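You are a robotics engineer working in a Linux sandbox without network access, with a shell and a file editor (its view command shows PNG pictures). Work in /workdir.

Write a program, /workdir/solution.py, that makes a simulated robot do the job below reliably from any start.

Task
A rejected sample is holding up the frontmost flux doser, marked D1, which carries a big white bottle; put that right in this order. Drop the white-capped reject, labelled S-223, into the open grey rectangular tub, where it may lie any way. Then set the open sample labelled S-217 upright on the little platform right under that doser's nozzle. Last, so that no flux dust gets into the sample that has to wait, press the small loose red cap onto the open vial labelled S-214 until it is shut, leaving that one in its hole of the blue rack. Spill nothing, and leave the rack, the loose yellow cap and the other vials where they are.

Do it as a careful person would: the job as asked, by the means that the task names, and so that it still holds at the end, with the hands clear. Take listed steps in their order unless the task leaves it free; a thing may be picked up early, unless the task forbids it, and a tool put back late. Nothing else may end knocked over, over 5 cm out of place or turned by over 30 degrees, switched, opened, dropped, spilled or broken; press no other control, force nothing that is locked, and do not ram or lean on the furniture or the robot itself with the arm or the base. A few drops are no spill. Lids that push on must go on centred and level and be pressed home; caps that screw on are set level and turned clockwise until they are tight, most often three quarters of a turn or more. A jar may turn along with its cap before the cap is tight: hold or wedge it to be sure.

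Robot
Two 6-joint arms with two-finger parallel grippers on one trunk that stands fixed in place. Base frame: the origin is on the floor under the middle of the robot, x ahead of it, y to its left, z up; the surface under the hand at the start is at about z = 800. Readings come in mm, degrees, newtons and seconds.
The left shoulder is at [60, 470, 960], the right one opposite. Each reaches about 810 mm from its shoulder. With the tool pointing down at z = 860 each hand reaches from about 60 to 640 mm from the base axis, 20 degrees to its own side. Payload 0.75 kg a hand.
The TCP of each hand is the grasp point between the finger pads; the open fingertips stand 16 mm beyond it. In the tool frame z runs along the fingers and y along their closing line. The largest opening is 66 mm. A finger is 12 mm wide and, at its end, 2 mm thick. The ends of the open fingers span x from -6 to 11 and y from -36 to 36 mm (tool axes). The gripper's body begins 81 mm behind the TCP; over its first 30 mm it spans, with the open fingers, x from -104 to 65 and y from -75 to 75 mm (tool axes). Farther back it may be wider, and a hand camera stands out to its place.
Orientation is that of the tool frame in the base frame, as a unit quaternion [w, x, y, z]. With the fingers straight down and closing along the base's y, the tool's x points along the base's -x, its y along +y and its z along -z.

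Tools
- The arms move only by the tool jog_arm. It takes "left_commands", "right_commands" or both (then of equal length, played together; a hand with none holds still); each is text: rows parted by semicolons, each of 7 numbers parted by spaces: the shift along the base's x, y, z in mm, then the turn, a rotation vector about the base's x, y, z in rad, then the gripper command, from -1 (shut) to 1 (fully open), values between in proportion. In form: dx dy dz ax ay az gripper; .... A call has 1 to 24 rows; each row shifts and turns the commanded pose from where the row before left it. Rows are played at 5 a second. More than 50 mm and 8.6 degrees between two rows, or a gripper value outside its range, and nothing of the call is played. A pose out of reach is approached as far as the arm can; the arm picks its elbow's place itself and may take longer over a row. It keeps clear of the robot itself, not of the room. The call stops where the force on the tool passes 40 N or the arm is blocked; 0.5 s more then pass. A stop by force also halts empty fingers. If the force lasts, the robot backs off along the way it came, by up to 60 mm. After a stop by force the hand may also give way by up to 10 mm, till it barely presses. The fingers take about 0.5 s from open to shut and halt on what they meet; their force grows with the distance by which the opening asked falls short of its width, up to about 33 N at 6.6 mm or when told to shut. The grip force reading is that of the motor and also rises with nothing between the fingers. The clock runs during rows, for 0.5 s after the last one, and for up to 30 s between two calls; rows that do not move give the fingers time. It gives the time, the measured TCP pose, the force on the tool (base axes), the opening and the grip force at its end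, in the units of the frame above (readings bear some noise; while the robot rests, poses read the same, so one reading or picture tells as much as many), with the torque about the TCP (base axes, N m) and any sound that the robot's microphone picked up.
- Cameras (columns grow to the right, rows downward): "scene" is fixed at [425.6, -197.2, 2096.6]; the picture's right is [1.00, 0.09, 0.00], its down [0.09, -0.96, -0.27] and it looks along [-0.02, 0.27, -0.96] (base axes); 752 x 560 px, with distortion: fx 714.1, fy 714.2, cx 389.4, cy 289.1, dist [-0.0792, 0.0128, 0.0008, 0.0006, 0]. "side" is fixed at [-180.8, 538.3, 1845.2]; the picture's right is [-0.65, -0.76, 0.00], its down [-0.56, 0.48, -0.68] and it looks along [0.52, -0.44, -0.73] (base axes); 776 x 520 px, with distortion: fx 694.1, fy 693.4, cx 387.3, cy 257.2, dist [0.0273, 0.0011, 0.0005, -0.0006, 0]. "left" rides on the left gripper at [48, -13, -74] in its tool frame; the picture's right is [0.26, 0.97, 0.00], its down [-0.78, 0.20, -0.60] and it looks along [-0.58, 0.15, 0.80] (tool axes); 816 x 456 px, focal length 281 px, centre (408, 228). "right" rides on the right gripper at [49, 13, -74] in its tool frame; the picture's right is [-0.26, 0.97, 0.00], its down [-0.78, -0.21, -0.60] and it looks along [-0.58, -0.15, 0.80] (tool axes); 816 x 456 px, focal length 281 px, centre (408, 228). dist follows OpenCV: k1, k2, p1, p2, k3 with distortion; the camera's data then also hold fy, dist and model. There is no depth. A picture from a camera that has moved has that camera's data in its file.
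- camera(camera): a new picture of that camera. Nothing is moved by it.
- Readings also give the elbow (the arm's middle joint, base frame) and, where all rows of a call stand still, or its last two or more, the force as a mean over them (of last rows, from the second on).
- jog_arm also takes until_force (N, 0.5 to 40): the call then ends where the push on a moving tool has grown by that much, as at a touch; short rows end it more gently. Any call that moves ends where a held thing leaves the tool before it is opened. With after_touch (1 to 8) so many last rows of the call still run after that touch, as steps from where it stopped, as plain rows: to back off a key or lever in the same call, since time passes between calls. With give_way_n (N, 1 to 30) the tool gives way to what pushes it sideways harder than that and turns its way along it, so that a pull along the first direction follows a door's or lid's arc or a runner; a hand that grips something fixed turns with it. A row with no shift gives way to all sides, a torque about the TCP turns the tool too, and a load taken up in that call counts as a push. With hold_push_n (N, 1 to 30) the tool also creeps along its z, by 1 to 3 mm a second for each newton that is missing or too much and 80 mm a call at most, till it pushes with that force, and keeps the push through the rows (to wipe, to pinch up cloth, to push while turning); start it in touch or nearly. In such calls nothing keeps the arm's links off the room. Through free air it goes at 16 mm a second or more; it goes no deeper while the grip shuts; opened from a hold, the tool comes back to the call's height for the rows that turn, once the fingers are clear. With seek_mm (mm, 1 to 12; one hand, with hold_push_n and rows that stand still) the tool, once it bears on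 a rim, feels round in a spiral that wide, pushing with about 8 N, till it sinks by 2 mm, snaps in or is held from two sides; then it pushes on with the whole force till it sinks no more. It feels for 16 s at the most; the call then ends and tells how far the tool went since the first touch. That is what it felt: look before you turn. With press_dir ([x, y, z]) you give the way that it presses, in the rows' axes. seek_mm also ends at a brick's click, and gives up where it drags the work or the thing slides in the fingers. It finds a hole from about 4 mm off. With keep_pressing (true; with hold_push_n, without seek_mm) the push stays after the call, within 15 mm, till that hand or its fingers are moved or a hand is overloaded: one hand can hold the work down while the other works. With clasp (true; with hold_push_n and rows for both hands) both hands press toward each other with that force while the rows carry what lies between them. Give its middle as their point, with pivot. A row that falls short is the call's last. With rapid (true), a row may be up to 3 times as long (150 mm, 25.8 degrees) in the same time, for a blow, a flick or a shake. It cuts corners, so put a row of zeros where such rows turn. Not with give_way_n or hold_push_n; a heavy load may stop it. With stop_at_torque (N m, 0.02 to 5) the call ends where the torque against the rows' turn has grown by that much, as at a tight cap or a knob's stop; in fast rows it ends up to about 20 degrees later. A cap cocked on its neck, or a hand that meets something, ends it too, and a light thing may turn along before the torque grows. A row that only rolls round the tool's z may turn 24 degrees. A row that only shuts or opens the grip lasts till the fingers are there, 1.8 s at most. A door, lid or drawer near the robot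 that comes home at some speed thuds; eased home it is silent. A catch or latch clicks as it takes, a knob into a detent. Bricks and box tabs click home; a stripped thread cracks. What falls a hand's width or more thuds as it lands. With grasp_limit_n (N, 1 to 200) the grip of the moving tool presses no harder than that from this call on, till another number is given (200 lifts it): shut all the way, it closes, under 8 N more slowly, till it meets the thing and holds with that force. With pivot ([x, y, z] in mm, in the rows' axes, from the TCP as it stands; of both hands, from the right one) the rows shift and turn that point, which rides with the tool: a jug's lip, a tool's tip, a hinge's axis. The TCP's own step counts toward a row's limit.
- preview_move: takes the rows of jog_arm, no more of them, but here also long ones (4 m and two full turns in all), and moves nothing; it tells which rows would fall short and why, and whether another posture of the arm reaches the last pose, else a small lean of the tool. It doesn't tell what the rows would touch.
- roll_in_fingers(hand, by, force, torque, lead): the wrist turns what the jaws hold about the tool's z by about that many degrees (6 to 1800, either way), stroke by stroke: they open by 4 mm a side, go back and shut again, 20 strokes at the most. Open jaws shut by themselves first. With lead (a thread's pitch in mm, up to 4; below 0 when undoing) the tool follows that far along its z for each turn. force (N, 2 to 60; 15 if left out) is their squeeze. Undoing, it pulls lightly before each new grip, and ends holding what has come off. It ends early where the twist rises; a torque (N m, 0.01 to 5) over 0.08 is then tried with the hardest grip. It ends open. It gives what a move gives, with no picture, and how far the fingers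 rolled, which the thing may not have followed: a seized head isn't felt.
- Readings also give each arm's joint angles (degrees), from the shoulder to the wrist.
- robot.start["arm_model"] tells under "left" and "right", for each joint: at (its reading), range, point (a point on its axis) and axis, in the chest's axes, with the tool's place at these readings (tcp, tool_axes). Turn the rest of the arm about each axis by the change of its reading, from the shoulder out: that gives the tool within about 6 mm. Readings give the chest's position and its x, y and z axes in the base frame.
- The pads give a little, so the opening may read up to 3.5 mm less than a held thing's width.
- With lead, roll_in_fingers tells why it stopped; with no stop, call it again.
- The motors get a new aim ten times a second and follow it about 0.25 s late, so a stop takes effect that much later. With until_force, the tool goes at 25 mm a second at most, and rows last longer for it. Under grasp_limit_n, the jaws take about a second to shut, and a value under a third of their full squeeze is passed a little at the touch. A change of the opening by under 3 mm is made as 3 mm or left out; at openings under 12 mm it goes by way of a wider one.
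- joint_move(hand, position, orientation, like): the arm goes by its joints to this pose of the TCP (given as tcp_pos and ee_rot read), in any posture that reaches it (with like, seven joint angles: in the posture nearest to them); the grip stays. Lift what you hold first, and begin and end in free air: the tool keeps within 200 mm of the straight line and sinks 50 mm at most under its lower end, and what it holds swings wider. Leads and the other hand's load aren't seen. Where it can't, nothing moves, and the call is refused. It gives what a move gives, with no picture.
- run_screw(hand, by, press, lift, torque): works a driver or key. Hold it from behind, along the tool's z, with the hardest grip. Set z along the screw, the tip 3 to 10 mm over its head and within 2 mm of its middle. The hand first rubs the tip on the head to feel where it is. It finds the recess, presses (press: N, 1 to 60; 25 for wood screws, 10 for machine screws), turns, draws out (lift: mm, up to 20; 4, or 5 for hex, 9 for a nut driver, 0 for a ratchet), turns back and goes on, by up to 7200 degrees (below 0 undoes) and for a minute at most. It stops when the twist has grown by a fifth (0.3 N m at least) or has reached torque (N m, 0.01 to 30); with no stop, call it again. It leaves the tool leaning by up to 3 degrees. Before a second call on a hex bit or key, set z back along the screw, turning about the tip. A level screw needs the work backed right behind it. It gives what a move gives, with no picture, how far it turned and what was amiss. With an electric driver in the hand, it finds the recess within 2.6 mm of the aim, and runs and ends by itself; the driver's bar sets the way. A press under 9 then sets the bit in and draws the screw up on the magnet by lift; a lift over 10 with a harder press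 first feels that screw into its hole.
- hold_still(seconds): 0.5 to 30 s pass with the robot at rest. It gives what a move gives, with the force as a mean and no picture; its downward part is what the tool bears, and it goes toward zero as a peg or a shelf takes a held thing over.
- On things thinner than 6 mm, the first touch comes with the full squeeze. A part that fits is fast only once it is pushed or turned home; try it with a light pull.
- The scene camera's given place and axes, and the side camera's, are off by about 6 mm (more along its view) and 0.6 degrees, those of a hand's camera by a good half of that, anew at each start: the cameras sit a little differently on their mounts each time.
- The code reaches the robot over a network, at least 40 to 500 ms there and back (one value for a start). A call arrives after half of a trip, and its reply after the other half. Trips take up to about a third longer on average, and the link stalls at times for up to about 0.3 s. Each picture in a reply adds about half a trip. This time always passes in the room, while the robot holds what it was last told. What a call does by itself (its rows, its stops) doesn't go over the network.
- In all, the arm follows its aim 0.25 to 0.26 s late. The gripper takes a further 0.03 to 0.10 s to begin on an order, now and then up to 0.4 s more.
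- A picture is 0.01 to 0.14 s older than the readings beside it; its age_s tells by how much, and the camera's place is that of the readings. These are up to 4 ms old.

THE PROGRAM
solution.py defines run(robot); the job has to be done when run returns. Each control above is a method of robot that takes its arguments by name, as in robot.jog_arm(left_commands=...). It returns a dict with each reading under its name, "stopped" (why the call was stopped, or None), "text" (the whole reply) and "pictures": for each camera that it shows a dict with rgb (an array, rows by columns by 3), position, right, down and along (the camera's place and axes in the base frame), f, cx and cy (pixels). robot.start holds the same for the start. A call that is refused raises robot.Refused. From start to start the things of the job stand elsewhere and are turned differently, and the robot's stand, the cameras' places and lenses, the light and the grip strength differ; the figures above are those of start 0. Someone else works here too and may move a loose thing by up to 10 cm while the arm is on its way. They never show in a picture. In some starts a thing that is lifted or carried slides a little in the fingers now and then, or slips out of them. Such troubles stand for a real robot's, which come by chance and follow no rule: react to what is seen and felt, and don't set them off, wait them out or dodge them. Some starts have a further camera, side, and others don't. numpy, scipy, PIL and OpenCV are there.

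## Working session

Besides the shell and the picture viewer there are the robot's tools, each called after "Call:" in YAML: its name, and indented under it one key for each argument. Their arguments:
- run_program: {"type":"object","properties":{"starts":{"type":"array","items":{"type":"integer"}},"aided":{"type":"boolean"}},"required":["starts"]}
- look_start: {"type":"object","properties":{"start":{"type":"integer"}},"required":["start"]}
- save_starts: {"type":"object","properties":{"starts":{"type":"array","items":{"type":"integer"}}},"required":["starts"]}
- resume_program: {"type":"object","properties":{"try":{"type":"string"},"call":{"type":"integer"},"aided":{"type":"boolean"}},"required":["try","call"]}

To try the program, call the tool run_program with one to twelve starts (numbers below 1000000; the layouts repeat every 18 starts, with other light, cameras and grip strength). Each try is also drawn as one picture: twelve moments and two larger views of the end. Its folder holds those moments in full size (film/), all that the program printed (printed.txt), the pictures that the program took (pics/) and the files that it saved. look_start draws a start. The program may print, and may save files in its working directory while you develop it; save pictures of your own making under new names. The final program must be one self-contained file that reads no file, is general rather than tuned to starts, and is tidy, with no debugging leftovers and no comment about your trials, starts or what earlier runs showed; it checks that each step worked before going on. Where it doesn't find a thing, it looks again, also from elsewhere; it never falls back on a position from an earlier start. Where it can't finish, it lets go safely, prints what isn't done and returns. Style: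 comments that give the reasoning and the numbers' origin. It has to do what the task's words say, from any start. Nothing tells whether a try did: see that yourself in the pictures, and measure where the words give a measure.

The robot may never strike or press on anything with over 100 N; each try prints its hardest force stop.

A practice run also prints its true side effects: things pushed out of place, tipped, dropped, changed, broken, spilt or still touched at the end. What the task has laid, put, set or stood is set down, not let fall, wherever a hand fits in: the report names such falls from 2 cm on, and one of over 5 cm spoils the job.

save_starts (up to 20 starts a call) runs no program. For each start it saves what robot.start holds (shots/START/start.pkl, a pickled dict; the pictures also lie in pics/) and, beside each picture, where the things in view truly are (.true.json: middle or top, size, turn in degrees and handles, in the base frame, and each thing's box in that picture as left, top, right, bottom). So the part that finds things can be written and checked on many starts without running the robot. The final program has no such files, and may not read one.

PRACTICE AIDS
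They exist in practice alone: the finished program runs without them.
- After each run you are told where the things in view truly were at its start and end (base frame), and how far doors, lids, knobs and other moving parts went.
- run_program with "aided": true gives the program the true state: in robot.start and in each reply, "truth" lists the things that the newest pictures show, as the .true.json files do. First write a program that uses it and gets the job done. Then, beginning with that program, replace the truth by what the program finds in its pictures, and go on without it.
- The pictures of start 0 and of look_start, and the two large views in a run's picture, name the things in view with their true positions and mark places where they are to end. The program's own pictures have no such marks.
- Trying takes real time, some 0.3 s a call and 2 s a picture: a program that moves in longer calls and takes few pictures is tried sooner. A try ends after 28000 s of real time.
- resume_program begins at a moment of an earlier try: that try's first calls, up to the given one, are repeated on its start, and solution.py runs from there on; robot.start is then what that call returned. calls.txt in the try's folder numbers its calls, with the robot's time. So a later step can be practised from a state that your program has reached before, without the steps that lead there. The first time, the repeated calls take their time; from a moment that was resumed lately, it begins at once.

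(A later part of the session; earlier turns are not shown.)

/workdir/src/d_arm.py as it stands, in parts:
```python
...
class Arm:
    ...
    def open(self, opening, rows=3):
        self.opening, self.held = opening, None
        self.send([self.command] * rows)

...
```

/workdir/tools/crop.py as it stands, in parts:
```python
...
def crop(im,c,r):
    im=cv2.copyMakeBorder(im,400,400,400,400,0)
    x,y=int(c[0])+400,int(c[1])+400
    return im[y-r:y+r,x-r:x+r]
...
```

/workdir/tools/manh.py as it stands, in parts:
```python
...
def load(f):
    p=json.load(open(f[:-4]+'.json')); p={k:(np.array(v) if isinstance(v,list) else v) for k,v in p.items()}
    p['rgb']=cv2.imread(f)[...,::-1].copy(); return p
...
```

```bash
cd /workdir; cat src/d_arm.py
```

```text
# ---------------------------------------------------------------------------
# The arms
# ---------------------------------------------------------------------------
# A pose is (x, y, z, azimuth, pitch) in mm and degrees: the TCP, the compass direction in
# which the fingers lean, and how far they point down. They always close on the level.
def pose_of(point, azimuth, pitch):
    return np.r_[point, azimuth, pitch].astype(float)


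def shifted(pose, by):
    return pose + np.r_[by, 0, 0]


def tool_axes(pose):
    return about(2, np.radians(pose[..., 3])) @ about(1, np.radians(pose[..., 4] + 90))


def aimed(point, azimuth, pitch, held):
    """The pose that puts a place on the tool (held, in tool axes) at this point."""
    pose = pose_of(point, azimuth, pitch)
    return shifted(pose, -tool_axes(pose) @ held)


def between(a, b, mm, degrees):
    """Poses from just after a up to b, in steps no longer than these."""
    n = int(max(np.linalg.norm((b - a)[:3]) / mm, np.hypot(*(b - a)[3:]) / degrees)) + 1
    return a + (b - a) * np.arange(1, n + 1)[:, None] / n


def eased(a, b, mm):
    """Like between, with the last step split in three that get shorter."""
    poses = np.r_[[a], between(a, b, mm, mm / 4)]
    return np.r_[poses[1:-1], b + (poses[-2] - b) * np.array([[0.4], [0.12], [0]])]


class Linkage:
    """One arm's geometry, taken from the robot's own arm model.

    Joints, in radians: base, shoulder, elbow, forearm roll, wrist pitch, wrist roll.
    """
    # Plans keep within these angles: 5 degrees or more inside the joints' ends, and 14 degrees
    # from a straight elbow or wrist, near which small moves of the tool need large ones of the joints.
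    LOW, HIGH = np.radians([[-150, -80, 14, -170, 14, -170], [150, 78, 138, 170, 121, 170]])

    def __init__(self, start, hand):
        model = start["arm_model"][hand]
        points = np.array(model["point"], float)
        self.shoulder = np.array(start["chest position"]) + points[1]
        self.upper = np.linalg.norm(points[3] - points[1])
        self.fore = np.linalg.norm(points[5] - points[3])
        self.hand = np.linalg.norm(np.array(model["tcp"]) - points[5])

    def forward(self, q):
        """(elbow, wrist, TCP, tool axes) for joints q."""
        base = about(2, q[..., 0])
        elbow = self.shoulder + (base @ about(1, q[..., 1]))[..., 2] * self.upper
        forearm = base @ about(1, q[..., 1] + q[..., 2] - np.pi / 2)
        wrist = elbow + forearm[..., 0] * self.fore
        axes = forearm @ about(0, q[..., 3]) @ about(1, q[..., 4]) @ about(0, q[..., 5]) @ about(1, np.pi / 2)
        return elbow, wrist, wrist + axes[..., 2] * self.hand, axes

    def inverse(self, tcp, axes):
        """Joints with the elbow up and the wrist bent forward; the elbow is straight beyond reach."""
        w = tcp - axes[..., 2] * self.hand - self.shoulder
        d = np.linalg.norm(w, axis=-1)
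        a, b = self.upper, self.fore
        base = np.arctan2(w[..., 1], w[..., 0])
        shoulder = np.arccos(w[..., 2] / d) - np.arccos(np.clip((a * a + d * d - b * b) / (2 * a * d), -1, 1))
        elbow = np.pi - np.arccos(np.clip((a * a + b * b - d * d) / (2 * a * b), -1, 1))
        forearm = about(2, base) @ about(1, shoulder + elbow - np.pi / 2)
        m = np.swapaxes(forearm, -1, -2) @ axes @ about(1, -np.pi / 2)
        return np.stack([base, shoulder, elbow, np.arctan2(m[..., 1, 0], -m[..., 2, 0]),
                         np.arccos(np.clip(m[..., 0, 0], -1, 1)), np.arctan2(m[..., 0, 1], m[..., 0, 2])], -1)

    def levers(self, q):
        """The TCP's shift per radian of each joint, as columns."""
        return (self.forward(q + np.eye(6) * 1e-5)[2] - self.forward(q)[2]).T * 1e5

    def torques(self, q, point, force):
        """The joints' torques (N m) that make the place `point` of the tool push with this force."""
        _, _, tcp, axes = self.forward(np.r_[[q], q + np.eye(6) * 1e-5])
        places = tcp + axes @ point
        return (places[1:] - places[0]) @ force * 100

    def slack(self, q):
        """Degrees left to the nearest of the joints' limits or, if they are fewer, the millimetres to
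        spare over the trunk's plate (x under 88, z under 882), from which the robot keeps the wrist 55 mm."""
        over_trunk = np.linalg.norm(np.maximum(self.forward(q)[1][..., ::2] - [88, 882], 0), axis=-1) - 55
        return np.minimum(np.degrees(np.minimum(q - self.LOW, self.HIGH - q)).min(-1), over_trunk)


def hand_hull(gap):
    """Points on the hand's outside in tool axes: (body, fingers). The sizes are those of the
    robot's description, and for the parts behind it as measured in the fixed cameras."""
    rail = grid([-26, 30], span(75, 18.75), [-108, -76])
    wrist = grid([-25, 25], [-32, 0, 32], [-215, -190, -165, -140, -115])
    bracket = np.array([(x, y, z) for y in (-23, 0, 23)
                        for x, z in ((-88, -92), (-106, -112), (-106, -132), (-75, -150), (-55, -112))])
    camera = grid([40, 65], [-26, 0, 26], [-95, -72])
    fingers = np.array([(x * side, (gap / 2 + y) * hand, z) for side in (-1, 1) for hand in (-1, 1)
                        for x, y, z in ((6, 2, 16), (11, 7, -6), (19, 15, -32), (28, 24, -58), (28, 0, -58))])
    return np.r_[rail, wrist, bracket, camera], fingers


class Room:
    """The obstacles, as upright boxes."""

    def __init__(self):
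        self.boxes = {}

    def put_machine(self, machine):
        for name, (x0, x1, y0, y1, bottom, top) in FIXED_BOXES.items():
            middle = machine.to_world([(x0 + x1) / 2, (y0 + y1) / 2, 0])
            self.put(name, middle, machine.yaw, x1 - x0, y1 - y0, top, bottom)

    def put(self, name, middle, yaw, length, width, top, bottom=BENCH_Z):
        self.boxes[name] = (at_height(middle, (top + bottom) / 2), about(2, np.radians(yaw)),
                            np.array([length, width, top - bottom]) / 2)

    def distance(self, points, ignore=()):
        """From each point to the nearest box; below 0 inside one, and 120 at most."""
        nearest = np.full(points.shape[:-1], np.inf)
        flat = points.reshape(-1, 3)
        low, high = flat.min(0), flat.max(0)
        for name, (middle, turn, half) in self.boxes.items():
            extent = np.abs(turn) @ half + 120  # farther boxes do not matter
            if name in ignore or (middle + extent < low).any() or (middle - extent > high).any():
                continue
            over = np.abs((points - middle) @ turn) - half
            outside = np.sqrt((np.maximum(over, 0) ** 2).sum(-1))
            nearest = np.minimum(nearest, outside + np.minimum(over.max(-1), 0))
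        return np.minimum(nearest, 120)


    """Something is not as expected: back off, look round anew and try the step again."""


class Stuck(Exception):
    """A step cannot be done."""


class Held:
    """A round thing in the fingers: the middle of its underside and its axis, in tool axes."""

    def __init__(self, name, width, height, foot, axis):
        self.name, self.width, self.height, self.foot, self.axis = name, width, height, foot, axis

    @property
    def top(self):
        return self.foot + self.axis * self.height

    @property
    def pitch(self):
        """The tool's pitch at which the thing is upright."""
        return float(np.degrees(np.arctan2(-self.axis[2], -self.axis[0])))

    def upright(self, foot, azimuth):
        """The pose that stands the thing upright on this point."""
        return aimed(foot, azimuth, self.pitch, self.foot)

    def seen(self, top, axis, eye):
        """Weigh a picture's measure of the top and the axis against what was known.

        A picture is good to 0.3 mm across the line of sight, but only to 3 mm along it and to
        2 degrees. A firm hold is good to 1 mm; a thing that has slid went mostly along its axis.
        """
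        sight = (top - eye) / np.linalg.norm(top - eye)
        shift, turn = top - self.top, Rotation.align_vectors([axis], [self.axis])[0]
        turned = turn.magnitude() > np.radians(4.5)
        doubt = np.eye(3) * (4 if turned else 1) ** 2
        if np.linalg.norm(np.cross(shift, sight)) > 2.5:
            doubt += np.eye(3) * 1.5 ** 2 + np.outer(self.axis, self.axis) * 8 ** 2
        top = self.top + doubt @ np.linalg.solve(doubt + np.eye(3) * 0.3 ** 2 + np.outer(sight, sight) * 3 ** 2, shift)
        self.axis = (turn ** (1.0 if turned else 0.3)).apply(self.axis)
        self.foot = top - self.axis * self.height

    def hull(self):
        frame = np.array([np.cross(self.axis, [0, 1, 0]), (0, 1, 0), self.axis])
        return self.foot + grid([-CAP_R, CAP_R], [-CAP_R, CAP_R], np.linspace(0, self.height, 3)) @ frame


class Arm:
    """One arm: where its hand truly is, which ways are free, and how to get it there despite its soft joints."""

    # The joints' friction leaves each joint behind its command. Rows: moving down (-) and up (+)
    # in angle; in degrees, as measured in slow steps. The shoulder's share when it lifts the arm
    # grows with the reach, and is added in lag().
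    LAG = np.radians([[-0.05, 0.0, -0.6, -0.15, -0.25, 0.0], [0.15, -0.1, -0.1, 0.15, 0.1, 0.15]])
    LIFT_LAG = np.radians(0.0048)  # per mm of reach
    STIFFNESS = np.array([170, 170, 330, 100, 110, 100])  # N m per rad, from pushes on the bench
    # The readings' errors are followed by a Kalman filter. Its state: the six joints' offsets
    # (degrees), then a shift (mm) and a turn (degrees) for the rest, which is mostly the fixed
    # camera's error. These are their spreads before anything has been seen.
    FIRST_DOUBT = np.array([0.8, 0.6, 0.8, 2.4, 1.5, 2.2, 10, 10, 4, 0.3, 0.3, 0.5])
    OPEN = 66.0

    def __init__(self, robot, hand):
        self.robot, self.hand, self.other = robot, hand, None
        self.link = Linkage(robot.start, hand)
        self.errors, self.doubt = np.zeros(12), np.diag(self.FIRST_DOUBT ** 2)
        self.learnt = np.zeros((2, 6))  # what this arm's lag has beyond LAG
        self.rising = np.ones(6, int)
        self.opening = self.OPEN
        self.held = None
        self.way_out = []  # poses that lead back into free air, the first one last
        self.mounts = []  # the camera's errors of place, as pictures of the fingers have shown them
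        self.snapped = False
        self.read(robot.start)
        self.last_look = self.q
        self.command = self.q  # the joint angles that the robot aims at
        self.pose = pose_of(self.tcp, bearing(self.axes[:, 1]) - 90, 90)
        self.gauge_camera(robot.start["pictures"][hand])

    def read(self, reply):
        w, x, y, z = reply[self.hand + "_ee_rot"]
        self.read_tcp = np.array(reply[self.hand + "_tcp_pos"], float)
        self.read_axes = Rotation.from_quat([x, y, z, w]).as_matrix()
        self.q = self.link.inverse(self.read_tcp, self.read_axes)
        self.read_joints = list(reply[self.hand + "_joint angles"])
        self.gap = reply[self.hand + "_finger_gap"]
        self.force = np.array(reply[self.hand + "_wrist_force"], float)
        self.snapped |= any("heard" in line and "snap" in line for line in reply["text"].splitlines())
        self.reply = reply  # DBG

    def true_pose(self, errors):
        """(TCP, tool axes) if the readings have these errors."""
        tcp, axes = self.link.forward(self.q + np.radians(errors[..., :6]))[2:]
        return tcp + errors[..., 6:9], Rotation.from_rotvec(errors[..., 9:], degrees=True).as_matrix() @ axes

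    def joints(self, poses):
        """The joints' readings at which the tool truly has these poses."""
        turn = Rotation.from_rotvec(self.errors[9:], degrees=True).as_matrix()
        q = self.link.inverse(poses[..., :3] - self.errors[6:9], turn.T @ tool_axes(poses))
        return q - np.radians(self.errors[:6])

    @property
    def tcp(self):
        return self.true_pose(self.errors)[0]

    @property
    def axes(self):
        return self.true_pose(self.errors)[1]

    @property
    def here(self):
        """The pose that the hand is at."""
        azimuth = self.pose[3] + (bearing(self.axes[:, 1]) - 90 - self.pose[3] + 180) % 360 - 180
        fingers = self.axes[:, 2]
        return pose_of(self.tcp, azimuth, np.degrees(np.arctan2(-fingers[2], fingers @ heading(azimuth))))

    def in_room(self, place):
        return self.tcp + self.axes @ place

    def in_hand(self, point):
        return self.axes.T @ (point - self.tcp)

    # --- seeing ---

    def slopes(self):
        """How the TCP (rows 0 to 2) and the tool's turn (rows 3 to 5) change with each of the errors."""
        tcp, axes = self.true_pose(self.errors + np.eye(12) * 1e-3)
        return np.c_[tcp - self.tcp, Rotation.from_matrix(axes @ self.axes.T).as_rotvec(degrees=True)].T * 1e3

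    def believe(self, slopes, surprise, noise, gate=np.inf):
        """Take a measurement into the filter, unless it is more than `gate` spreads off."""
        inverse = np.linalg.inv(slopes @ self.doubt @ slopes.T + np.eye(3) * noise ** 2)
        if surprise @ inverse @ surprise > gate ** 2:
            return False
        gain = self.doubt @ slopes.T @ inverse
        self.errors, self.doubt = self.errors + gain @ surprise, self.doubt - gain @ slopes @ self.doubt
        return True

    def unsettle(self, mm, degrees):
        """Grow less sure of the hand's place and turn. Heights are known better than the rest."""
        self.doubt = self.doubt + np.diag(np.r_[np.zeros(6), mm, mm, 0.6 * mm, degrees, degrees, degrees] ** 2)

    def spread(self):
        """How far the TCP may be from where it is believed, in mm (one standard deviation)."""
        slopes = self.slopes()[:3]
        return float(np.sqrt(np.linalg.eigvalsh(slopes @ self.doubt @ slopes.T).max()))

    def gauge_camera(self, data):
        """The camera sits some millimetres off its given place: the open fingers show how."""
        if self.gap > 45 and len(self.mounts) < 7:
            picture = Picture(data)
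            picture.pos = self.read_axes.T @ (picture.pos - self.read_tcp)
            picture.axes = self.read_axes.T @ picture.axes
            share, offset = locate(picture, lambda eye: finger_outline(self.gap), np.zeros(3), 10)
            note("    fingers", self.hand, share, offset)  # DBG
            if share > 0.8:
                self.mounts.append(offset)

    def look(self, bench_yaw):
        """A picture from this hand, with the camera's true place and axes."""
        data = self.robot.camera(camera=self.hand)["pictures"][self.hand]
        self.gauge_camera(data)
        picture = Picture(data)
        # Joint offsets leave some 4 mm and a quarter of a degree unexplained after a long move.
        moved = min(np.degrees(np.linalg.norm(self.q - self.last_look)), 60)
        self.unsettle(0.5 + 0.06 * moved, 0.03 + 0.004 * moved)
        self.last_look = self.q
        turn = picture.true_turn(bench_yaw)
        if turn is not None:
            surprise = Rotation.from_matrix(turn @ self.read_axes @ self.axes.T).as_rotvec(degrees=True)
< truncated lines 308-310 >
...# slanted edges can mislead; if it keeps coming, it is true
        mount = np.median(self.mounts, 0) if self.mounts else 0
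        picture.pos = self.in_room(self.read_axes.T @ (picture.pos - self.read_tcp) - mount)
        picture.axes = self.axes @ self.read_axes.T @ picture.axes
        note("    turn", None if turn is None else surprise)  # DBG
        keep(picture, self, bench_yaw)  # DBG
        return picture

    def fix(self, picture, by):
        """The picture showed a thing of known place so far off: the hand is the other way."""
        eye, axes = self.in_hand(picture.pos), self.axes.T @ picture.axes
        self.believe(self.slopes()[:3], -by, 0.2)
        picture.pos, picture.axes = self.in_room(eye), self.axes @ axes
        note("    fix", by, "errors", self.errors)  # DBG

    # --- planning ---

    def clearance(self, room, poses, ignore=(), fingers=True, gap=None, leeway=0.0):
        """For each pose, the least distance of arm, hand and load from the obstacles;
        under -50 where the pose lies beyond the arm's limits by more than the leeway."""
        q = self.joints(poses)
        elbow, wrist = (p + self.errors[6:9] for p in self.link.forward(q + np.radians(self.errors[:6]))[:2])
        # Balls along the links: (share of the link, radius).
        upper, fore = np.array([(0.5, 30), (0.75, 30), (1, 52)]), np.array(
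            [(0.15, 48), (0.3, 42), (0.45, 22), (0.6, 22), (0.72, 34), (0.86, 38), (1, 38)])
        balls = np.concatenate([a[..., None, :] + (b - a)[..., None, :] * parts[:, :1] for a, b, parts in
                                ((self.link.shoulder + 0 * elbow, elbow, upper), (elbow, wrist, fore))], -2)
        body, tips = hand_hull(max(self.gap, self.opening) if gap is None else gap)
        hull = np.vstack([body] + [tips] * fingers + ([self.held.hull()] if fingers and self.held else []))
        hull = poses[..., None, :3] + hull @ np.swapaxes(tool_axes(poses), -1, -2)
        radii = np.r_[upper[:, 1], fore[:, 1], np.zeros(hull.shape[-2])]
        points = np.concatenate([balls, hull], -2)
        free = room.distance(points, ignore)
        if "bench" not in ignore:
            free = np.minimum(free, points[..., 2] - BENCH_Z)
        slack = self.link.slack(q) + leeway
        return np.where(slack < 0, slack - 50, (free - radii).min(-1))

    def best(self, room, plans, ignore=(), cost=0.0, enough=25.0, **hull):
        """(clearance, plan) of the best of these plans, each a list of poses. Clearance counts up to
        `enough`, and distance from the joints' limits up to 20 degrees; `cost` is taken off, in mm."""
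        plans = np.array(plans)
        free = self.clearance(room, plans, ignore, **hull).min(1)
        slack = self.link.slack(self.joints(plans)).min(1)
        k = (np.minimum(free, enough) + 0.4 * np.minimum(slack, 20) - cost).argmax()
        return float(free[k]), plans[k]

    def route(self, room, goal, margin=40.0):
        """Corners of a short way to the goal that keeps the margin where it can."""
        start = self.here
        leeway = max(1 - self.link.slack(self.joints(start)), 0)  # the arm may stand beyond the limits of the plans
        ends = np.minimum(self.clearance(room, np.array([start, goal]), leeway=leeway), margin)

        def cost(a, b):
            """A straight move's length in steps, and more where it passes closer than the margin."""
            poses = between(a, b, 15, 5)
            # Near either end no more room can be asked for than there is at that end.
            from_ends = np.linalg.norm(poses[:, None, :3] - [start[:3], goal[:3]], axis=2)
            wanted = np.minimum(margin, (ends - 2 + 0.25 * from_ends).min(1))
            free = self.clearance(room, poses, leeway=leeway)
            jumps = np.abs(np.diff(self.joints(np.r_[[a], poses]), axis=0)).max() > 0.6
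            if jumps or (free < np.minimum(wanted, 12)).any() or (free < -50).any():
                return np.inf
            return len(poses) + (np.maximum(wanted - free, 0) ** 2).sum() / 25

        direct = cost(start, goal)
        if direct < len(between(start, goal, 15, 5)) + 2:
            return [goal]
        # Otherwise search a graph of free poses scattered round both ends, and above them.
        random = np.random.default_rng(0)
        nodes = start + (goal - start) * random.choice([0, 0, 0.25, 0.5, 0.75, 1, 1], (900, 1))
        size = random.uniform(0.1, 1, (900, 1))
        nodes += size * random.uniform([-220, -220, -30, -50, -25], [120, 220, 380, 50, 25], (900, 5))
        if self.held:  # it keeps its lean
            nodes[:, 4] = np.clip(nodes[:, 4], *sorted((start[4], goal[4])))
        raised = [shifted(end, UP * h) for end in (start, goal) for h in (50, 100, 170)]
        nodes = np.r_[raised, nodes]
        nodes = np.r_[[start, goal], nodes[self.clearance(room, nodes) > 0.7 * margin][:130]]
        # Edges start at their bare length and are only checked once a shortest way uses them.
        steps = np.abs(nodes[:, None] - nodes)
        costs = np.maximum(np.linalg.norm(steps[..., :3], axis=2) / 15, np.hypot(steps[..., 3], steps[..., 4]) / 5)
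        costs += np.maximum(np.abs(self.joints(nodes)[:, None] - self.joints(nodes)).max(2) - 3.3, 0) * 1e3 + 1
        checked = {}
        best = (direct, [goal])
        for _ in range(1500):
            before = dijkstra(costs, indices=0, return_predecessors=True)[1]
            way = [1]
            while way[0] > 0:
                way.insert(0, before[way[0]])
            if way[0] < 0:
                break
            edges = list(zip(way, way[1:]))
            if sum(costs[e] for e in edges) * 1.25 >= best[0]:
                break
            for i, j in edges:
                if (i, j) not in checked:
                    checked[i, j] = costs[i, j] = cost(nodes[i], nodes[j]) + 1
            total = sum(costs[e] for e in edges)
            if total < best[0]:
                best = (total, list(nodes[way[1:]]))
        if not np.isfinite(best[0]):
            raise Stuck("the %s arm finds no free way" % self.hand)
        return best[1]

    # --- moving ---

    def lag(self, q, rising):
        """By how much each joint's command has to lead it, as it moves up (1) or down (0) in angle."""
        lag = (self.LAG + self.learnt)[rising, np.arange(6)]
        if not rising[1]:
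            lag[1] -= self.LIFT_LAG * apart(self.link.forward(q)[2], self.link.shoulder)
        return lag

    def rows(self, commands):
        """These joint commands as rows of jog_arm, each with the command that it ends at."""
        rows, last = [], self.command
        for q in commands:
            (p0, p1), (r0, r1) = self.link.forward(np.array([last, q]))[2:]
            shift, turn = p1 - p0, Rotation.from_matrix(r1 @ r0.T).as_rotvec()
            n = int(max(np.linalg.norm(shift) / 48, np.linalg.norm(turn) / 0.145)) + 1  # the limits of a row
            text = " ".join("%.5f" % v for v in (*shift / n, *turn / n, 2 * self.opening / self.OPEN - 1))
            rows += [(text, last + (q - last) * (k + 1) / n) for k in range(n)]
            last = q
        return rows

    def anchor(self):
        """Make the robot's command known. Rows only shift it, and at the start and after a stop it
        lies up to a centimetre from the readings; a joint move to the present pose pins it."""
        self.command = self.q + self.resting(self.q)
        tcp, axes = self.link.forward(self.command)[2:]
        x, y, z, w = Rotation.from_matrix(axes).as_quat().tolist()
        try:
            self.read(self.robot.joint_move(hand=self.hand, position=tcp.tolist(), orientation=[w, x, y, z],
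                                            like=self.read_joints))
        except self.robot.Refused:
            note("REFUSED anchor")  # DBG
            pass  # then the offset is learnt along with the lag

    def send(self, commands):
        """Play these joint commands. Returns why the robot stopped early, or None."""
        rows = self.rows(commands)
        for k in range(0, len(rows), 24):
            call = rows[k:k + 24]
            reply = self.robot.jog_arm(**{self.hand + "_commands": ";".join(text for text, _ in call)})
            self.read(reply)
            self.command = call[-1][1]
            trace(self, reply)  # DBG
            if reply["stopped"] or "out of reach" in reply["text"]:
                note("stopped", reply["stopped"], [l for l in reply["text"].splitlines() if "reach" in l])  # DBG
                self.other.read(reply)
                self.other.anchor()  # a stop resets the commands of both arms
                self.anchor()
                return reply["stopped"] or "out of reach"
        return None

    def resting(self, q):
        """The lag in the middle of the friction's band, where the joints do not creep."""
        return (self.lag(q, np.zeros(6, int)) + self.lag(q, np.ones(6, int))) / 2

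    def drive(self, path, learn=True):
        """Go through these joint angles with each joint's command led by its lag."""
        commands, last, rising = [], self.q, self.rising
        command, since = self.command, self.q  # since: where each joint last turned back
        for q in np.clip(path, self.link.LOW - 0.05, self.link.HIGH + 0.05):  # never to the joints' very ends
            moves = np.abs(q - last) > 0.0004
            now = np.where(moves, q > last, rising).astype(int)
            since = np.where(now != rising, last, since)
            if moves[1] and abs((last + self.lag(last, now) - command)[1]) > 0.012:
                # Take up the shoulder's wide band before the other joints set off.
                band = np.eye(6)[1] * (last + self.lag(last, now) - command)
                commands += [command + band * share for share in (0.65, 0.9)]
            rising, last = now, np.where(moves, q, last)
            command = np.where(moves, q + self.lag(q, rising), command)
            commands.append(command)
        self.rising = rising
        stopped = self.send(commands + [command, command])  # the arm follows late, and swings in
        if learn and not stopped:
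            self.learnt[rising, np.arange(6)] += 0.6 * np.where(np.abs(last - since) > 0.0004, last - self.q, 0)
            self.learnt = np.clip(self.learnt, -0.025, 0.025)
        return stopped

    def follow(self, poses, touch=False):
        """Go through these poses. Unless a touch is intended, a stop means that something is amiss."""
        self.pose = np.array(poses[-1], float)
        stopped = self.drive(self.joints(np.asarray(poses)), learn=not touch)
        note("    follow", self.hand, self.pose, "err", self.tcp - self.pose[:3], "F", self.force, "gap", self.gap)  # DBG
        self.check_hold()
        if stopped and not touch:
            raise Again(stopped)

    def slide(self, goal, step=12.0, touch=False):
        """A straight move that slows down at its end."""
        self.follow(eased(self.here, goal, step), touch)

    def settle(self, tolerance=1.0, rise=0.0, tries=8):
        """Close in on the present pose, on the level to the tolerance and in height to twice that.

        In small steps the joints stick and then jump by half a degree, but after a run-up of a
        degree or so they land within about 0.5 mm of where they did before. So the three large
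        joints repeat the same run-up with a corrected aim, while the wrist stays as it is.
        """
        inward = heading(bearing(self.link.shoulder - self.tcp))
        run_up = inward * 9 + np.cross(UP, inward) * 7 + UP * rise
        for left in range(tries, -1, -1):
            miss = self.pose[:3] - self.tcp
            near = max(np.hypot(miss[0], miss[1]), abs(miss[2]) / 2) < tolerance
            if near or not left:
                return near
            way = miss + run_up * np.array([[0.5], [1], [1], [0.7], [0.45], [0.25], [0.12], [0.04], [0]])
            steps = np.linalg.solve(self.link.levers(self.q)[:, :3], way.T).T
            stopped = self.drive(self.q + np.pad(steps, ((0, 0), (0, 3))))
            if stopped:
                raise Again(stopped)
            note("      trim", 3, "err", self.tcp - self.pose[:3])  # DBG

    def travel(self, room, goal, step=30.0):
        """Go round the obstacles, at 150 mm a second."""
        poses, last = [], self.here
        for corner in self.route(room, goal):
            poses += list(eased(last, corner, step))  # slowing down keeps the corner sharp
            last = corner
        self.follow(poses)

    def relax(self):
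        """Take off what the command presses beyond a touch; the joints' friction keeps the hand there."""
        self.send([self.q + self.resting(self.q)] * 2)

    def unload(self):
        """Like relax, but with the three bending joints near the end of their friction's band at
        which they would lift the hand, so that it rests with next to no weight."""
        lifting = self.lag(self.q, np.zeros(6, int)) * [0, 1, 1, 0, 1, 0]
        self.send([self.q + 0.3 * self.resting(self.q) + 0.7 * lifting] * 2)

    def press(self, place, most):
        """Push this place of the tool straight down, harder step by step, till something snaps,
        the force reads `most` or what is pushed gives way.

        The joints give like springs, the wrist most, so a command that just lies lower would also
        skid sideways. Each joint is led by the torque that the push asks of it instead.
        """
        base, spot, sideways = self.q + self.resting(self.q), self.in_room(place), np.zeros(3)
        for newtons in range(10, 57, 4):
            lead = self.link.torques(self.q, place, sideways - UP * newtons) / self.STIFFNESS
            stopped = self.send([base + lead] * 2)
            sideways -= 0.8 * at_height(self.in_room(place) - spot, 0)  # newtons per mm of drift
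            note("    press", newtons, "F", self.force, "drift", self.in_room(place) - spot, self.snapped, truly(self, "vial cap", spot))  # DBG
            if self.snapped or stopped or self.force[2] > most or self.in_room(place)[2] < spot[2] - 6:
                break
        self.relax()

    def open(self, opening, rows=3):
        self.opening, self.held = opening, None
        self.send([self.command] * rows)

    def grasp(self, name, foot, width, height):
        """Shut the fingers on an upright round thing that stands on this point; they centre it."""
        held = Held(name, width, height, self.in_hand(foot) * [1, 0, 1], self.axes.T @ UP)
        self.open(width + 8, 2)  # first most of the way, so that they do not knock it
        self.open(0, 4)
        self.held = held
        self.check_hold()

    def check_hold(self):
        """The fingers must stand apart by the held thing's width; their pads give by up to 3.5 mm."""
        if self.held and not -5 < self.gap - self.held.width < 2:
            name = self.held.name
            self.open(self.held.width + 20)
            raise Again("%s is not in the fingers" % name)
```

View /workdir/runs/037_start208059/film.png

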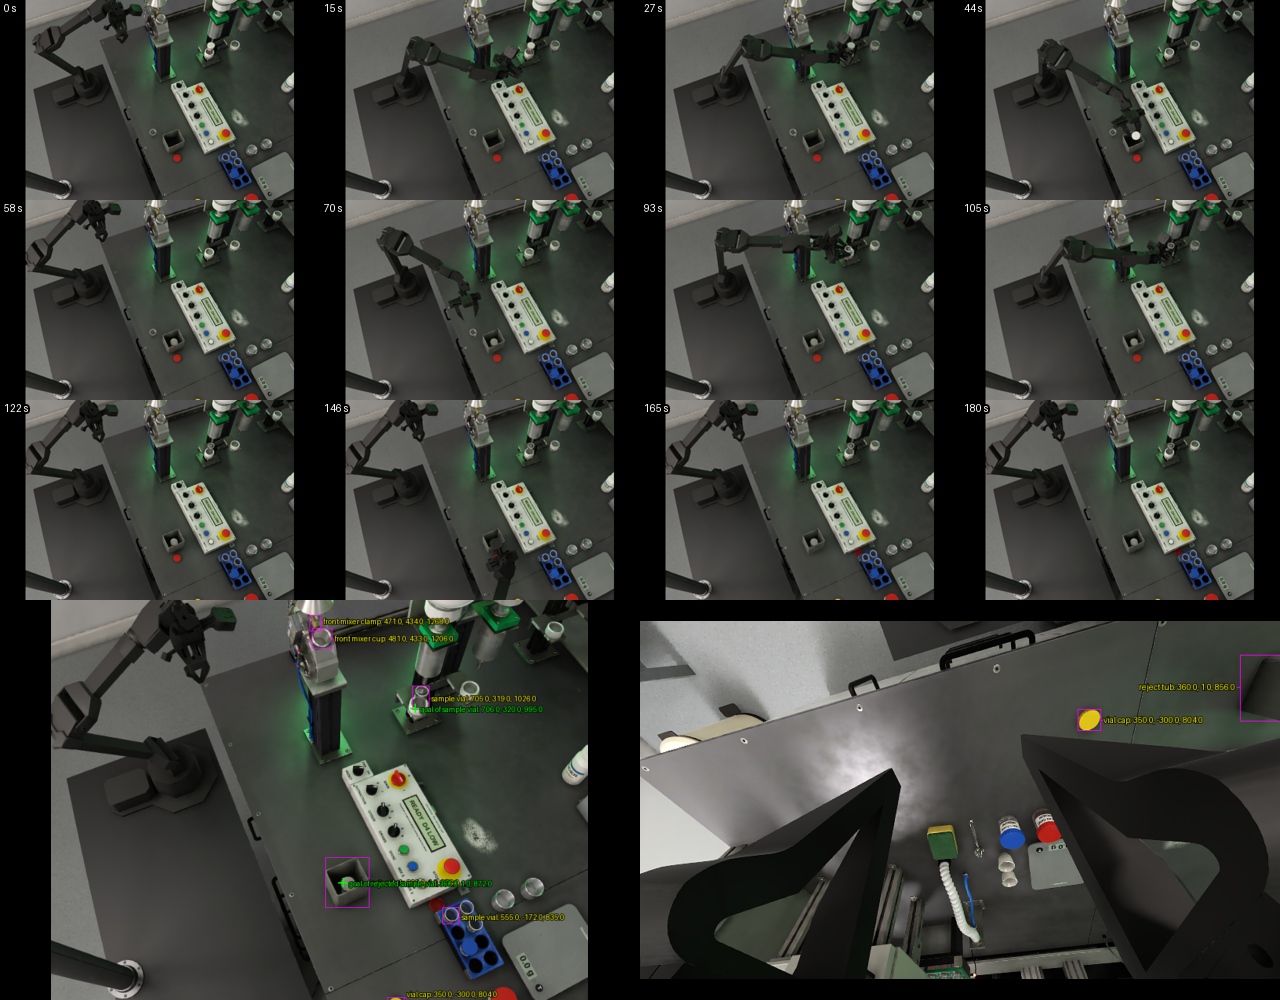

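```bash
cd /workdir; ls runs/037_start208059/pics | tail; tail -30 runs/037_start208059/calls.txt | cut -c1-200
```

```text
080_right.json
080_right.png
082_right.json
082_right.png
087_right.json
087_right.png
098_scene.json
098_scene.png
101_right.json
101_right.png
52 111.4 s jog_arm
53 111.4 s camera
54 119.3 s jog_arm
55 121.7 s jog_arm
56 121.7 s camera
57 125.2 s jog_arm
58 130.1 s jog_arm
59 130.2 s camera
60 133.9 s jog_arm
61 137.9 s jog_arm
62 138.0 s camera
63 140.6 s jog_arm
64 140.7 s camera
65 143.0 s jog_arm
66 144.9 s jog_arm
67 145.9 s jog_arm
68 146.0 s camera
69 147.5 s jog_arm
70 149.1 s jog_arm
71 152.3 s jog_arm
72 156.7 s jog_arm
73 157.5 s joint_move
74 158.3 s joint_move
75 159.7 s jog_arm
76 165.1 s jog_arm
77 165.1 s camera
78 168.3 s jog_arm
79 173.2 s jog_arm
80 173.3 s camera
81 179.8 s jog_arm
```

```bash
cd /workdir; python3 -c "
from PIL import Image
a=Image.open('runs/037_start208059/pics/101_right.png').convert('RGB'); b=Image.open('runs/037_start208059/pics/098_scene.png').convert('RGB')
print(a.size,b.size)
import json,numpy as np
j=json.load(open('runs/037_start208059/pics/098_scene.json')); print(j)
W=Image.new('RGB',(1400,700)); W.paste(a,(0,0)); W.paste(b.crop((400,300,600,500)).resize((580,580),Image.LANCZOS),(820,0)); W.save('view/a.png')
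"; grep -n "FIXED_BOXES" -A28 src/c_find.py | head -70
```

```text
(816, 456) (752, 560)
{'position': [191.2, -303.3, 1992.3], 'right': [0.9165, -0.3999, 0.0], 'down': [-0.3589, -0.8226, -0.4411], 'along': [0.1764, 0.4043, -0.8975], 'f': 669.6, 'cx': 389.4, 'cy': 289.1, 'fy': 669.7, 'dist': [-0.0792, 0.0128, 0.0008, 0.0006, 0], 'model': 'radial', 'age_s': 0.085}
13:FIXED_BOXES = {
14-    "panel": (-222, -56, -428, -70, 800, 853),
15-    "reset box": (-222, -150, -72, -15, 800, 853),
16-    "knobs": (-205, -72, -412, -22, 800, 884),
17-    "mixer foot": (-262, -160, 45, 175, 800, 811),
18-    "mixer column": (-262, -182, 66, 160, 800, 1100),
19-    "mixer plate": (-267, -178, 55, 170, 1090, 1108),
20-    "mixer head": (-272, -192, 69, 150, 1108, 1260),
21-    "mixer clamp": (-285, -192, 125, 235, 1108, 1290),
22-    "dust hood": (-275, -178, 80, 470, 1290, 1700),
23-    "jars": (-176, -116, -825, -680, 800, 866),
24-    "doser column": (30, 190, 40, 130, 800, 1500),
25-    "platform": (-29, 25, -28, 75, 975, 1012),
26-    "barrel": (-22, 22, -22, 22, 1132, 1235),  # it is round: three boxes make up its section
27-    "barrel front": (-29, 29, -12, 12, 1132, 1235),
28-    "barrel side": (-12, 12, -29, 29, 1132, 1235),
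29-    "doser block": (-38, 38, -38, 60, 1232, 1300),
30-    "bottle": (-75, 75, -75, 75, 1300, 1650),
31-    "second doser": (75, 160, -40, 75, 975, 1650),
32-    "hood": (-70, 1200, -1500, 600, 1480, 1900),
33-}
34-COLOURED = 0.28  # a colour's layer stays under 0.15 on grey things, and is over 0.4 on things of that colour
35-# The hand has to pass these by a few millimetres; the pitch of its grasp sees to that.
36-DOSER_PARTS = ("platform", "barrel", "barrel front", "barrel side", "doser block", "bottle")
37-
38-
39-class Machine:
40-    """Where the machine stands in the robot's frame."""
41-
--
56:        for x0, x1, y0, y1, bottom, _ in FIXED_BOXES.values():
57-            if bottom == BENCH_Z:
58-                free &= (x < x0 - margin) | (x > x1 + margin) | (y < y0 - margin) | (y > y1 + margin)
59-        return free
60-
61-    def bench_places(self, step, height, margin):
62-        """A grid of places at this height over the free bench."""
63-        places = self.to_world(grid(np.arange(-520, -40, step), np.arange(-850, 150, step), [BENCH_Z + height]))
64-        return places[self.free_bench(places, margin)]
65-
66-    def adopt(self, picture):
67-        """Correct a camera's place by the panel, if it shows, so that all cameras agree."""
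68-        seen = find_machine(picture)
69-        if seen:
70-            picture.pos = self.to_world(seen.to_own(picture.pos))
71-            picture.axes = self.turn @ seen.turn.T @ picture.axes
72-        return picture
73-
74-
75-def find_machine(picture):
76-    """Lay the pattern of the panel's coloured marks over the picture's coloured patches."""
77-    seen = [[p for p, d in picture.blobs(colour, COLOURED, z) if 0.7 * size < d < 1.35 * size]
78-            for colour, _, _, z, size in PANEL_MARKS]
79-    model = np.array([complex(x, y) for _, x, y, _, _ in PANEL_MARKS])
80-    marks = [(k, complex(p[0], p[1])) for k, patches in enumerate(seen) for p in patches]
81-    best = []
82-    for i, a in marks:
83-        for j, b in marks:
84-            wanted = model[j] - model[i]
```

View /workdir/view/a.png

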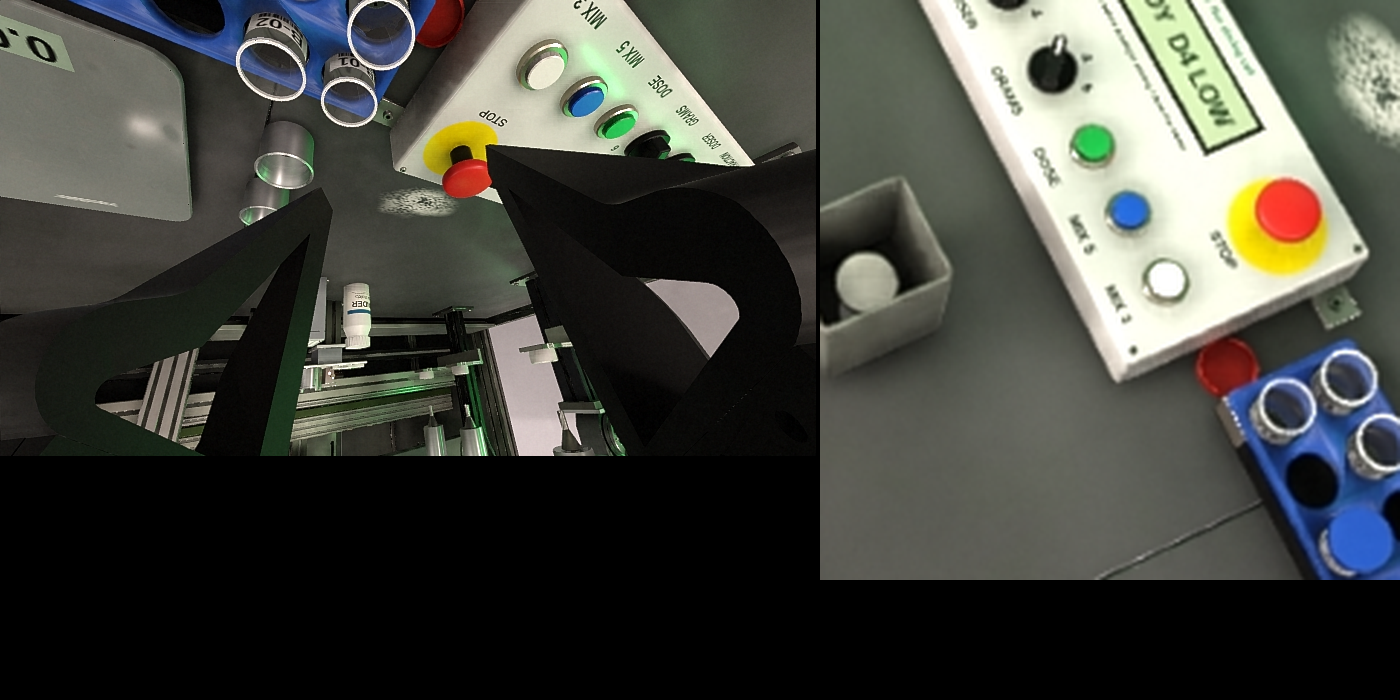

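```bash
cd /workdir; for r in runs/03[3-7]_*; do echo -n "$(basename $r) "; grep -m1 -B7 "cap in hand" $r/notes.txt | grep -E "follow|cap in hand" | sed -E 's/.*err/err/; s/.*cap in hand/IN/' | tr '\n' ' '; grep -m1 -A1 "cap in hand" $r/notes.txt | tail -1 | sed -E 's/.*gap/gap/' | tr '\n' ' '; grep -A8 "cap in hand" $r/notes.txt | grep -m2 follow | tail -1 | sed -E 's/.*gap/gap/' | tr '\n' ' '; grep -A25 "cap in hand" $r/notes.txt | grep -m1 " gauge" | sed -E 's/.*gauge/G/' | tr '\n' ' '; echo; done | cut -c1-220; grep -l "left the tool" runs/*/notes.txt
```

```text
033_start10802 
033_start10813 
033_start14412 
033_start16206 err [0.  0.3 0.7] F [2.5 3.6 6.9] gap 56.00 err [-0.3  1.2  4.3] F [-1.4  1.  14.4] gap 55.20 IN [ 3.   0.  11.5] F [ 1.3  1.1 -1.4] gap 35.60 gap 35.20 G 0.88 top [-0.4  0.1  0.8] lean -0.64 
033_start16211 
034_start14412 err [ 0.1 -0.6  0.6] F [1.8 3.5 6.2] gap 56.10 err [0.3 0.2 3.9] F [-3.6 -2.5 13.6] gap 56.50 IN [ 2.9  0.  11.9] F [ 1.6  5.6 -0.9] gap 35.90 gap 56.50 G 0.79 top [ 0.8 -0.5 -0.5] lean 1.98 
034_start18003 err [ 0.5 -1.   0.4] F [1.8 1.1 6.2] gap 55.90 err [0.8 0.  4.6] F [-5.  -9.  16.3] gap 55.10 IN [ 2.5  0.  12.1] F [0.5 0.6 0.7] gap 35.40 gap 35.40 G 0.78 top [ 2.4 -0.9  1.4] lean -0.21 
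034_start18013 err [-0.9  1.1  4.7] F [-3.7 -0.8 11.7] gap 56.20 IN [ 1.4  0.1 12.5] F [1.6 1.7 1. ] gap 36.00 gap 36.00 G 0.79 top [-1.8 -1.6  1.9] lean 0.68 
035_start100807 err [-0.5  0.9  0.5] F [0.1 3.7 6.4] gap 56.00 err [-0.5  0.9  4.9] F [-4.   1.9 17.7] gap 56.30 IN [ 1.5  0.  12.5] F [-0.2 -2.9  0.5] gap 35.80 gap 35.60 G 0.88 top [1.4 0.5 0. ] lean 1.26 
035_start101814 err [ 1.  -0.6 -0.7] F [0.8 2.3 6. ] gap 56.00 err [1.2 0.1 4.5] F [-0.6 -3.8 12.3] gap 55.10 IN [ 3.6  0.  10.9] F [2.3 6.7 0.5] gap 35.60 gap 35.60 G 0.87 top [ 1.6 -1.2  1.4] lean -0.01 
035_start102816 err [-0.3 -0.2  0.2] F [-1.  -1.   5.4] gap 56.20 err [0.5 1.5 4. ] F [-2.4  2.8 14. ] gap 56.20 IN [ 4.2  0.1 11. ] F [ 0.9  2.3 -0.3] gap 35.60 gap 35.60 G 0.93 top [ 0.  -0.4  0.7] lean 1.13 
035_start103823 err [-0.3  0.8  3.7] F [-4.   3.2 16.6] gap 56.40 IN [ 0.9  0.  12.2] F [-0.2  0.2  0.5] gap 35.70 gap 35.70 G 0.79 top [ 0.  -0.8  2.4] lean -0.35 
035_start104815 err [0.6 2.5 4.7] F [ -8.4 -15.    8.8] gap 56.10 IN [ 6.4  0.  10.3] F [ 1.3  1.6 -1.5] gap 35.40 gap 35.40 G 0.84 top [ 1.8 -0.2 -0.3] lean 1.70 
035_start105826 err [-0.5  0.5 -0.2] F [1.7 2.5 6. ] gap 56.00 err [0.3 1.2 4.2] F [-2.5  1.8 14.9] gap 55.40 IN [ 2.8  0.  11.5] F [ 2.1  3.5 -0.8] gap 35.50 gap 35.50 G 0.80 top [-0.1 -0.7  1.9] lean 0.36 
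035_start106822 err [0.3 0.5 1.4] F [2.4 3.9 5.4] gap 56.00 err [0.2 0.6 4.5] F [ 1.4  1.  13.8] gap 56.00 IN [ 4.7 -0.  11.7] F [0.2 0.7 0. ] gap 35.50 gap 35.50 G 0.81 top [ 0.9 -0.1 -0.8] lean 1.57 
035_start107829 err [-0.9  0.3 -1.4] F [-1.   1.   5.8] gap 56.10 err [-0.1  0.5  4.1] F [-4.9 -2.9 13.9] gap 56.10 IN [ 2.3  0.  11.4] F [ 6.5 15.2  0.2] gap 35.70 gap 35.70 G 0.79 top [-0.8 -0.9  1.6] lean 0.14 
035_start108828 err [0.2 0.6 0.5] F [1.5 2.9 5.6] gap 56.00 err [ 0.8 -0.1  4.6] F [-1.4 -2.8 13.9] gap 56.50 IN [ 2.4  0.  11.5] F [ 4.5  4.6 -1.1] gap 35.50 gap 35.50 G 0.88 top [-0.2 -0.   3. ] lean 1.09 
036_start14412 
037_start14412 err [1.1 0.8 4.2] F [ 0.3  2.1 12. ] gap 56.10 IN [ 3.5 -0.  11.1] F [2.1 4.7 0.8] gap 35.90 gap 35.60 G 0.77 top [-0.1 -0.6  0.2] lean 1.66 
037_start200000 err [-0.2 -0.9 -1.3] F [-2.  -3.6  4.1] gap 55.90 err [0.  0.4 4.7] F [-5.2 -6.4 10.9] gap 56.10 IN [ 3.9  0.  12.9] F [12.5 22.6  0.5] gap 36.10 gap 36.10 G 0.87 top [ 1.  -0.3  0.4] lean 0.56 
037_start201009 err [1.3 0.  4.1] F [-0.2 -2.2 14.6] gap 56.40 IN [ 2.6 -0.  11.5] F [-3.4 -0.9 -0.3] gap 35.40 gap 35.40 G 0.76 top [ 0.4 -0.5  6.2] lean -1.02 
037_start202019 err [ 0.2  0.3 -0.2] F [1.8 3.  5.8] gap 56.10 err [ 1.6 -0.6  4.5] F [-1.2 -4.4 13.1] gap 55.00 IN [ 5.4  0.  11.7] F [ 1.   0.9 -0.7] gap 35.40 gap 35.40 G 0.92 top [ 2.8 -0.3 -0.1] lean 1.14 
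037_start203012 err [2.1 2.4 4.9] F [ 6.5  1.9 12.9] gap 56.20 IN [ 4.7 -0.1 11. ] F [-1.1 -2.   0.5] gap 35.50 gap 35.50 G 0.81 top [ 0.4 -1.5  2.1] lean 0.61 
037_start204023 err [-1.3  1.8  4. ] F [-2.  -0.1 14.1] gap 56.30 IN [ 2.8  0.1 11.9] F [ 2.6  5.1 -0.5] gap 35.20 gap 35.20 G 0.84 top [ 1.  -1.1  2.2] lean 1.18 
037_start205032 err [0.2 0.5 0.3] F [1.  2.9 6.2] gap 55.90 err [0.3 1.1 4.4] F [-1.5  1.7 17.1] gap 54.90 IN [ 3.7  0.1 11.8] F [-1.5 -0.6 -1.3] gap 35.50 gap 35.50 G 0.88 top [ 1.9 -0.7  0. ] lean 1.53 
037_start206041 err [-0.3 -0.4  3.6] F [-7.2 -7.1 14.6] gap 56.80 IN [ 1.9 -0.  11.6] F [ 1.8  1.  -0.3] gap 35.90 gap 35.90 G 0.75 top [ 2.2 -0.1  0.5] lean -0.81 
037_start207050 err [0.8 0.7 0.5] F [ 1.6 -0.3  6.6] gap 56.00 err [0.8 0.6 4.3] F [ 4.9 -2.8 19.7] gap 56.40 IN [ 3.5 -0.1 11.3] F [-3.4 -1.2  0.3] gap 35.50 gap 35.50 G 0.90 top [-0.7 -0.4 -0.9] lean 1.44 
037_start208059 err [ 0.8 -0.2  0.8] F [1.4 2.6 5.9] gap 56.00 err [0.8 0.  4.2] F [-2.6 -4.8 13.1] gap 56.20 IN [ 2.  -0.1 12.1] F [4.3 4.3 0.6] gap 35.30 gap 0.00 
037_start209068 err [-0.2 -0.2 -0.4] F [0.8 2.8 5.8] gap 56.10 err [-0.2 -0.2  4.1] F [-0.4  1.  14.3] gap 56.80 IN [ 2.1  0.  11.5] F [1.9 2.  0.4] gap 35.90 gap 35.90 G 0.81 top [ 0.2 -1.3  2.4] lean -0.40 
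runs/037_start208059/notes.txt
```

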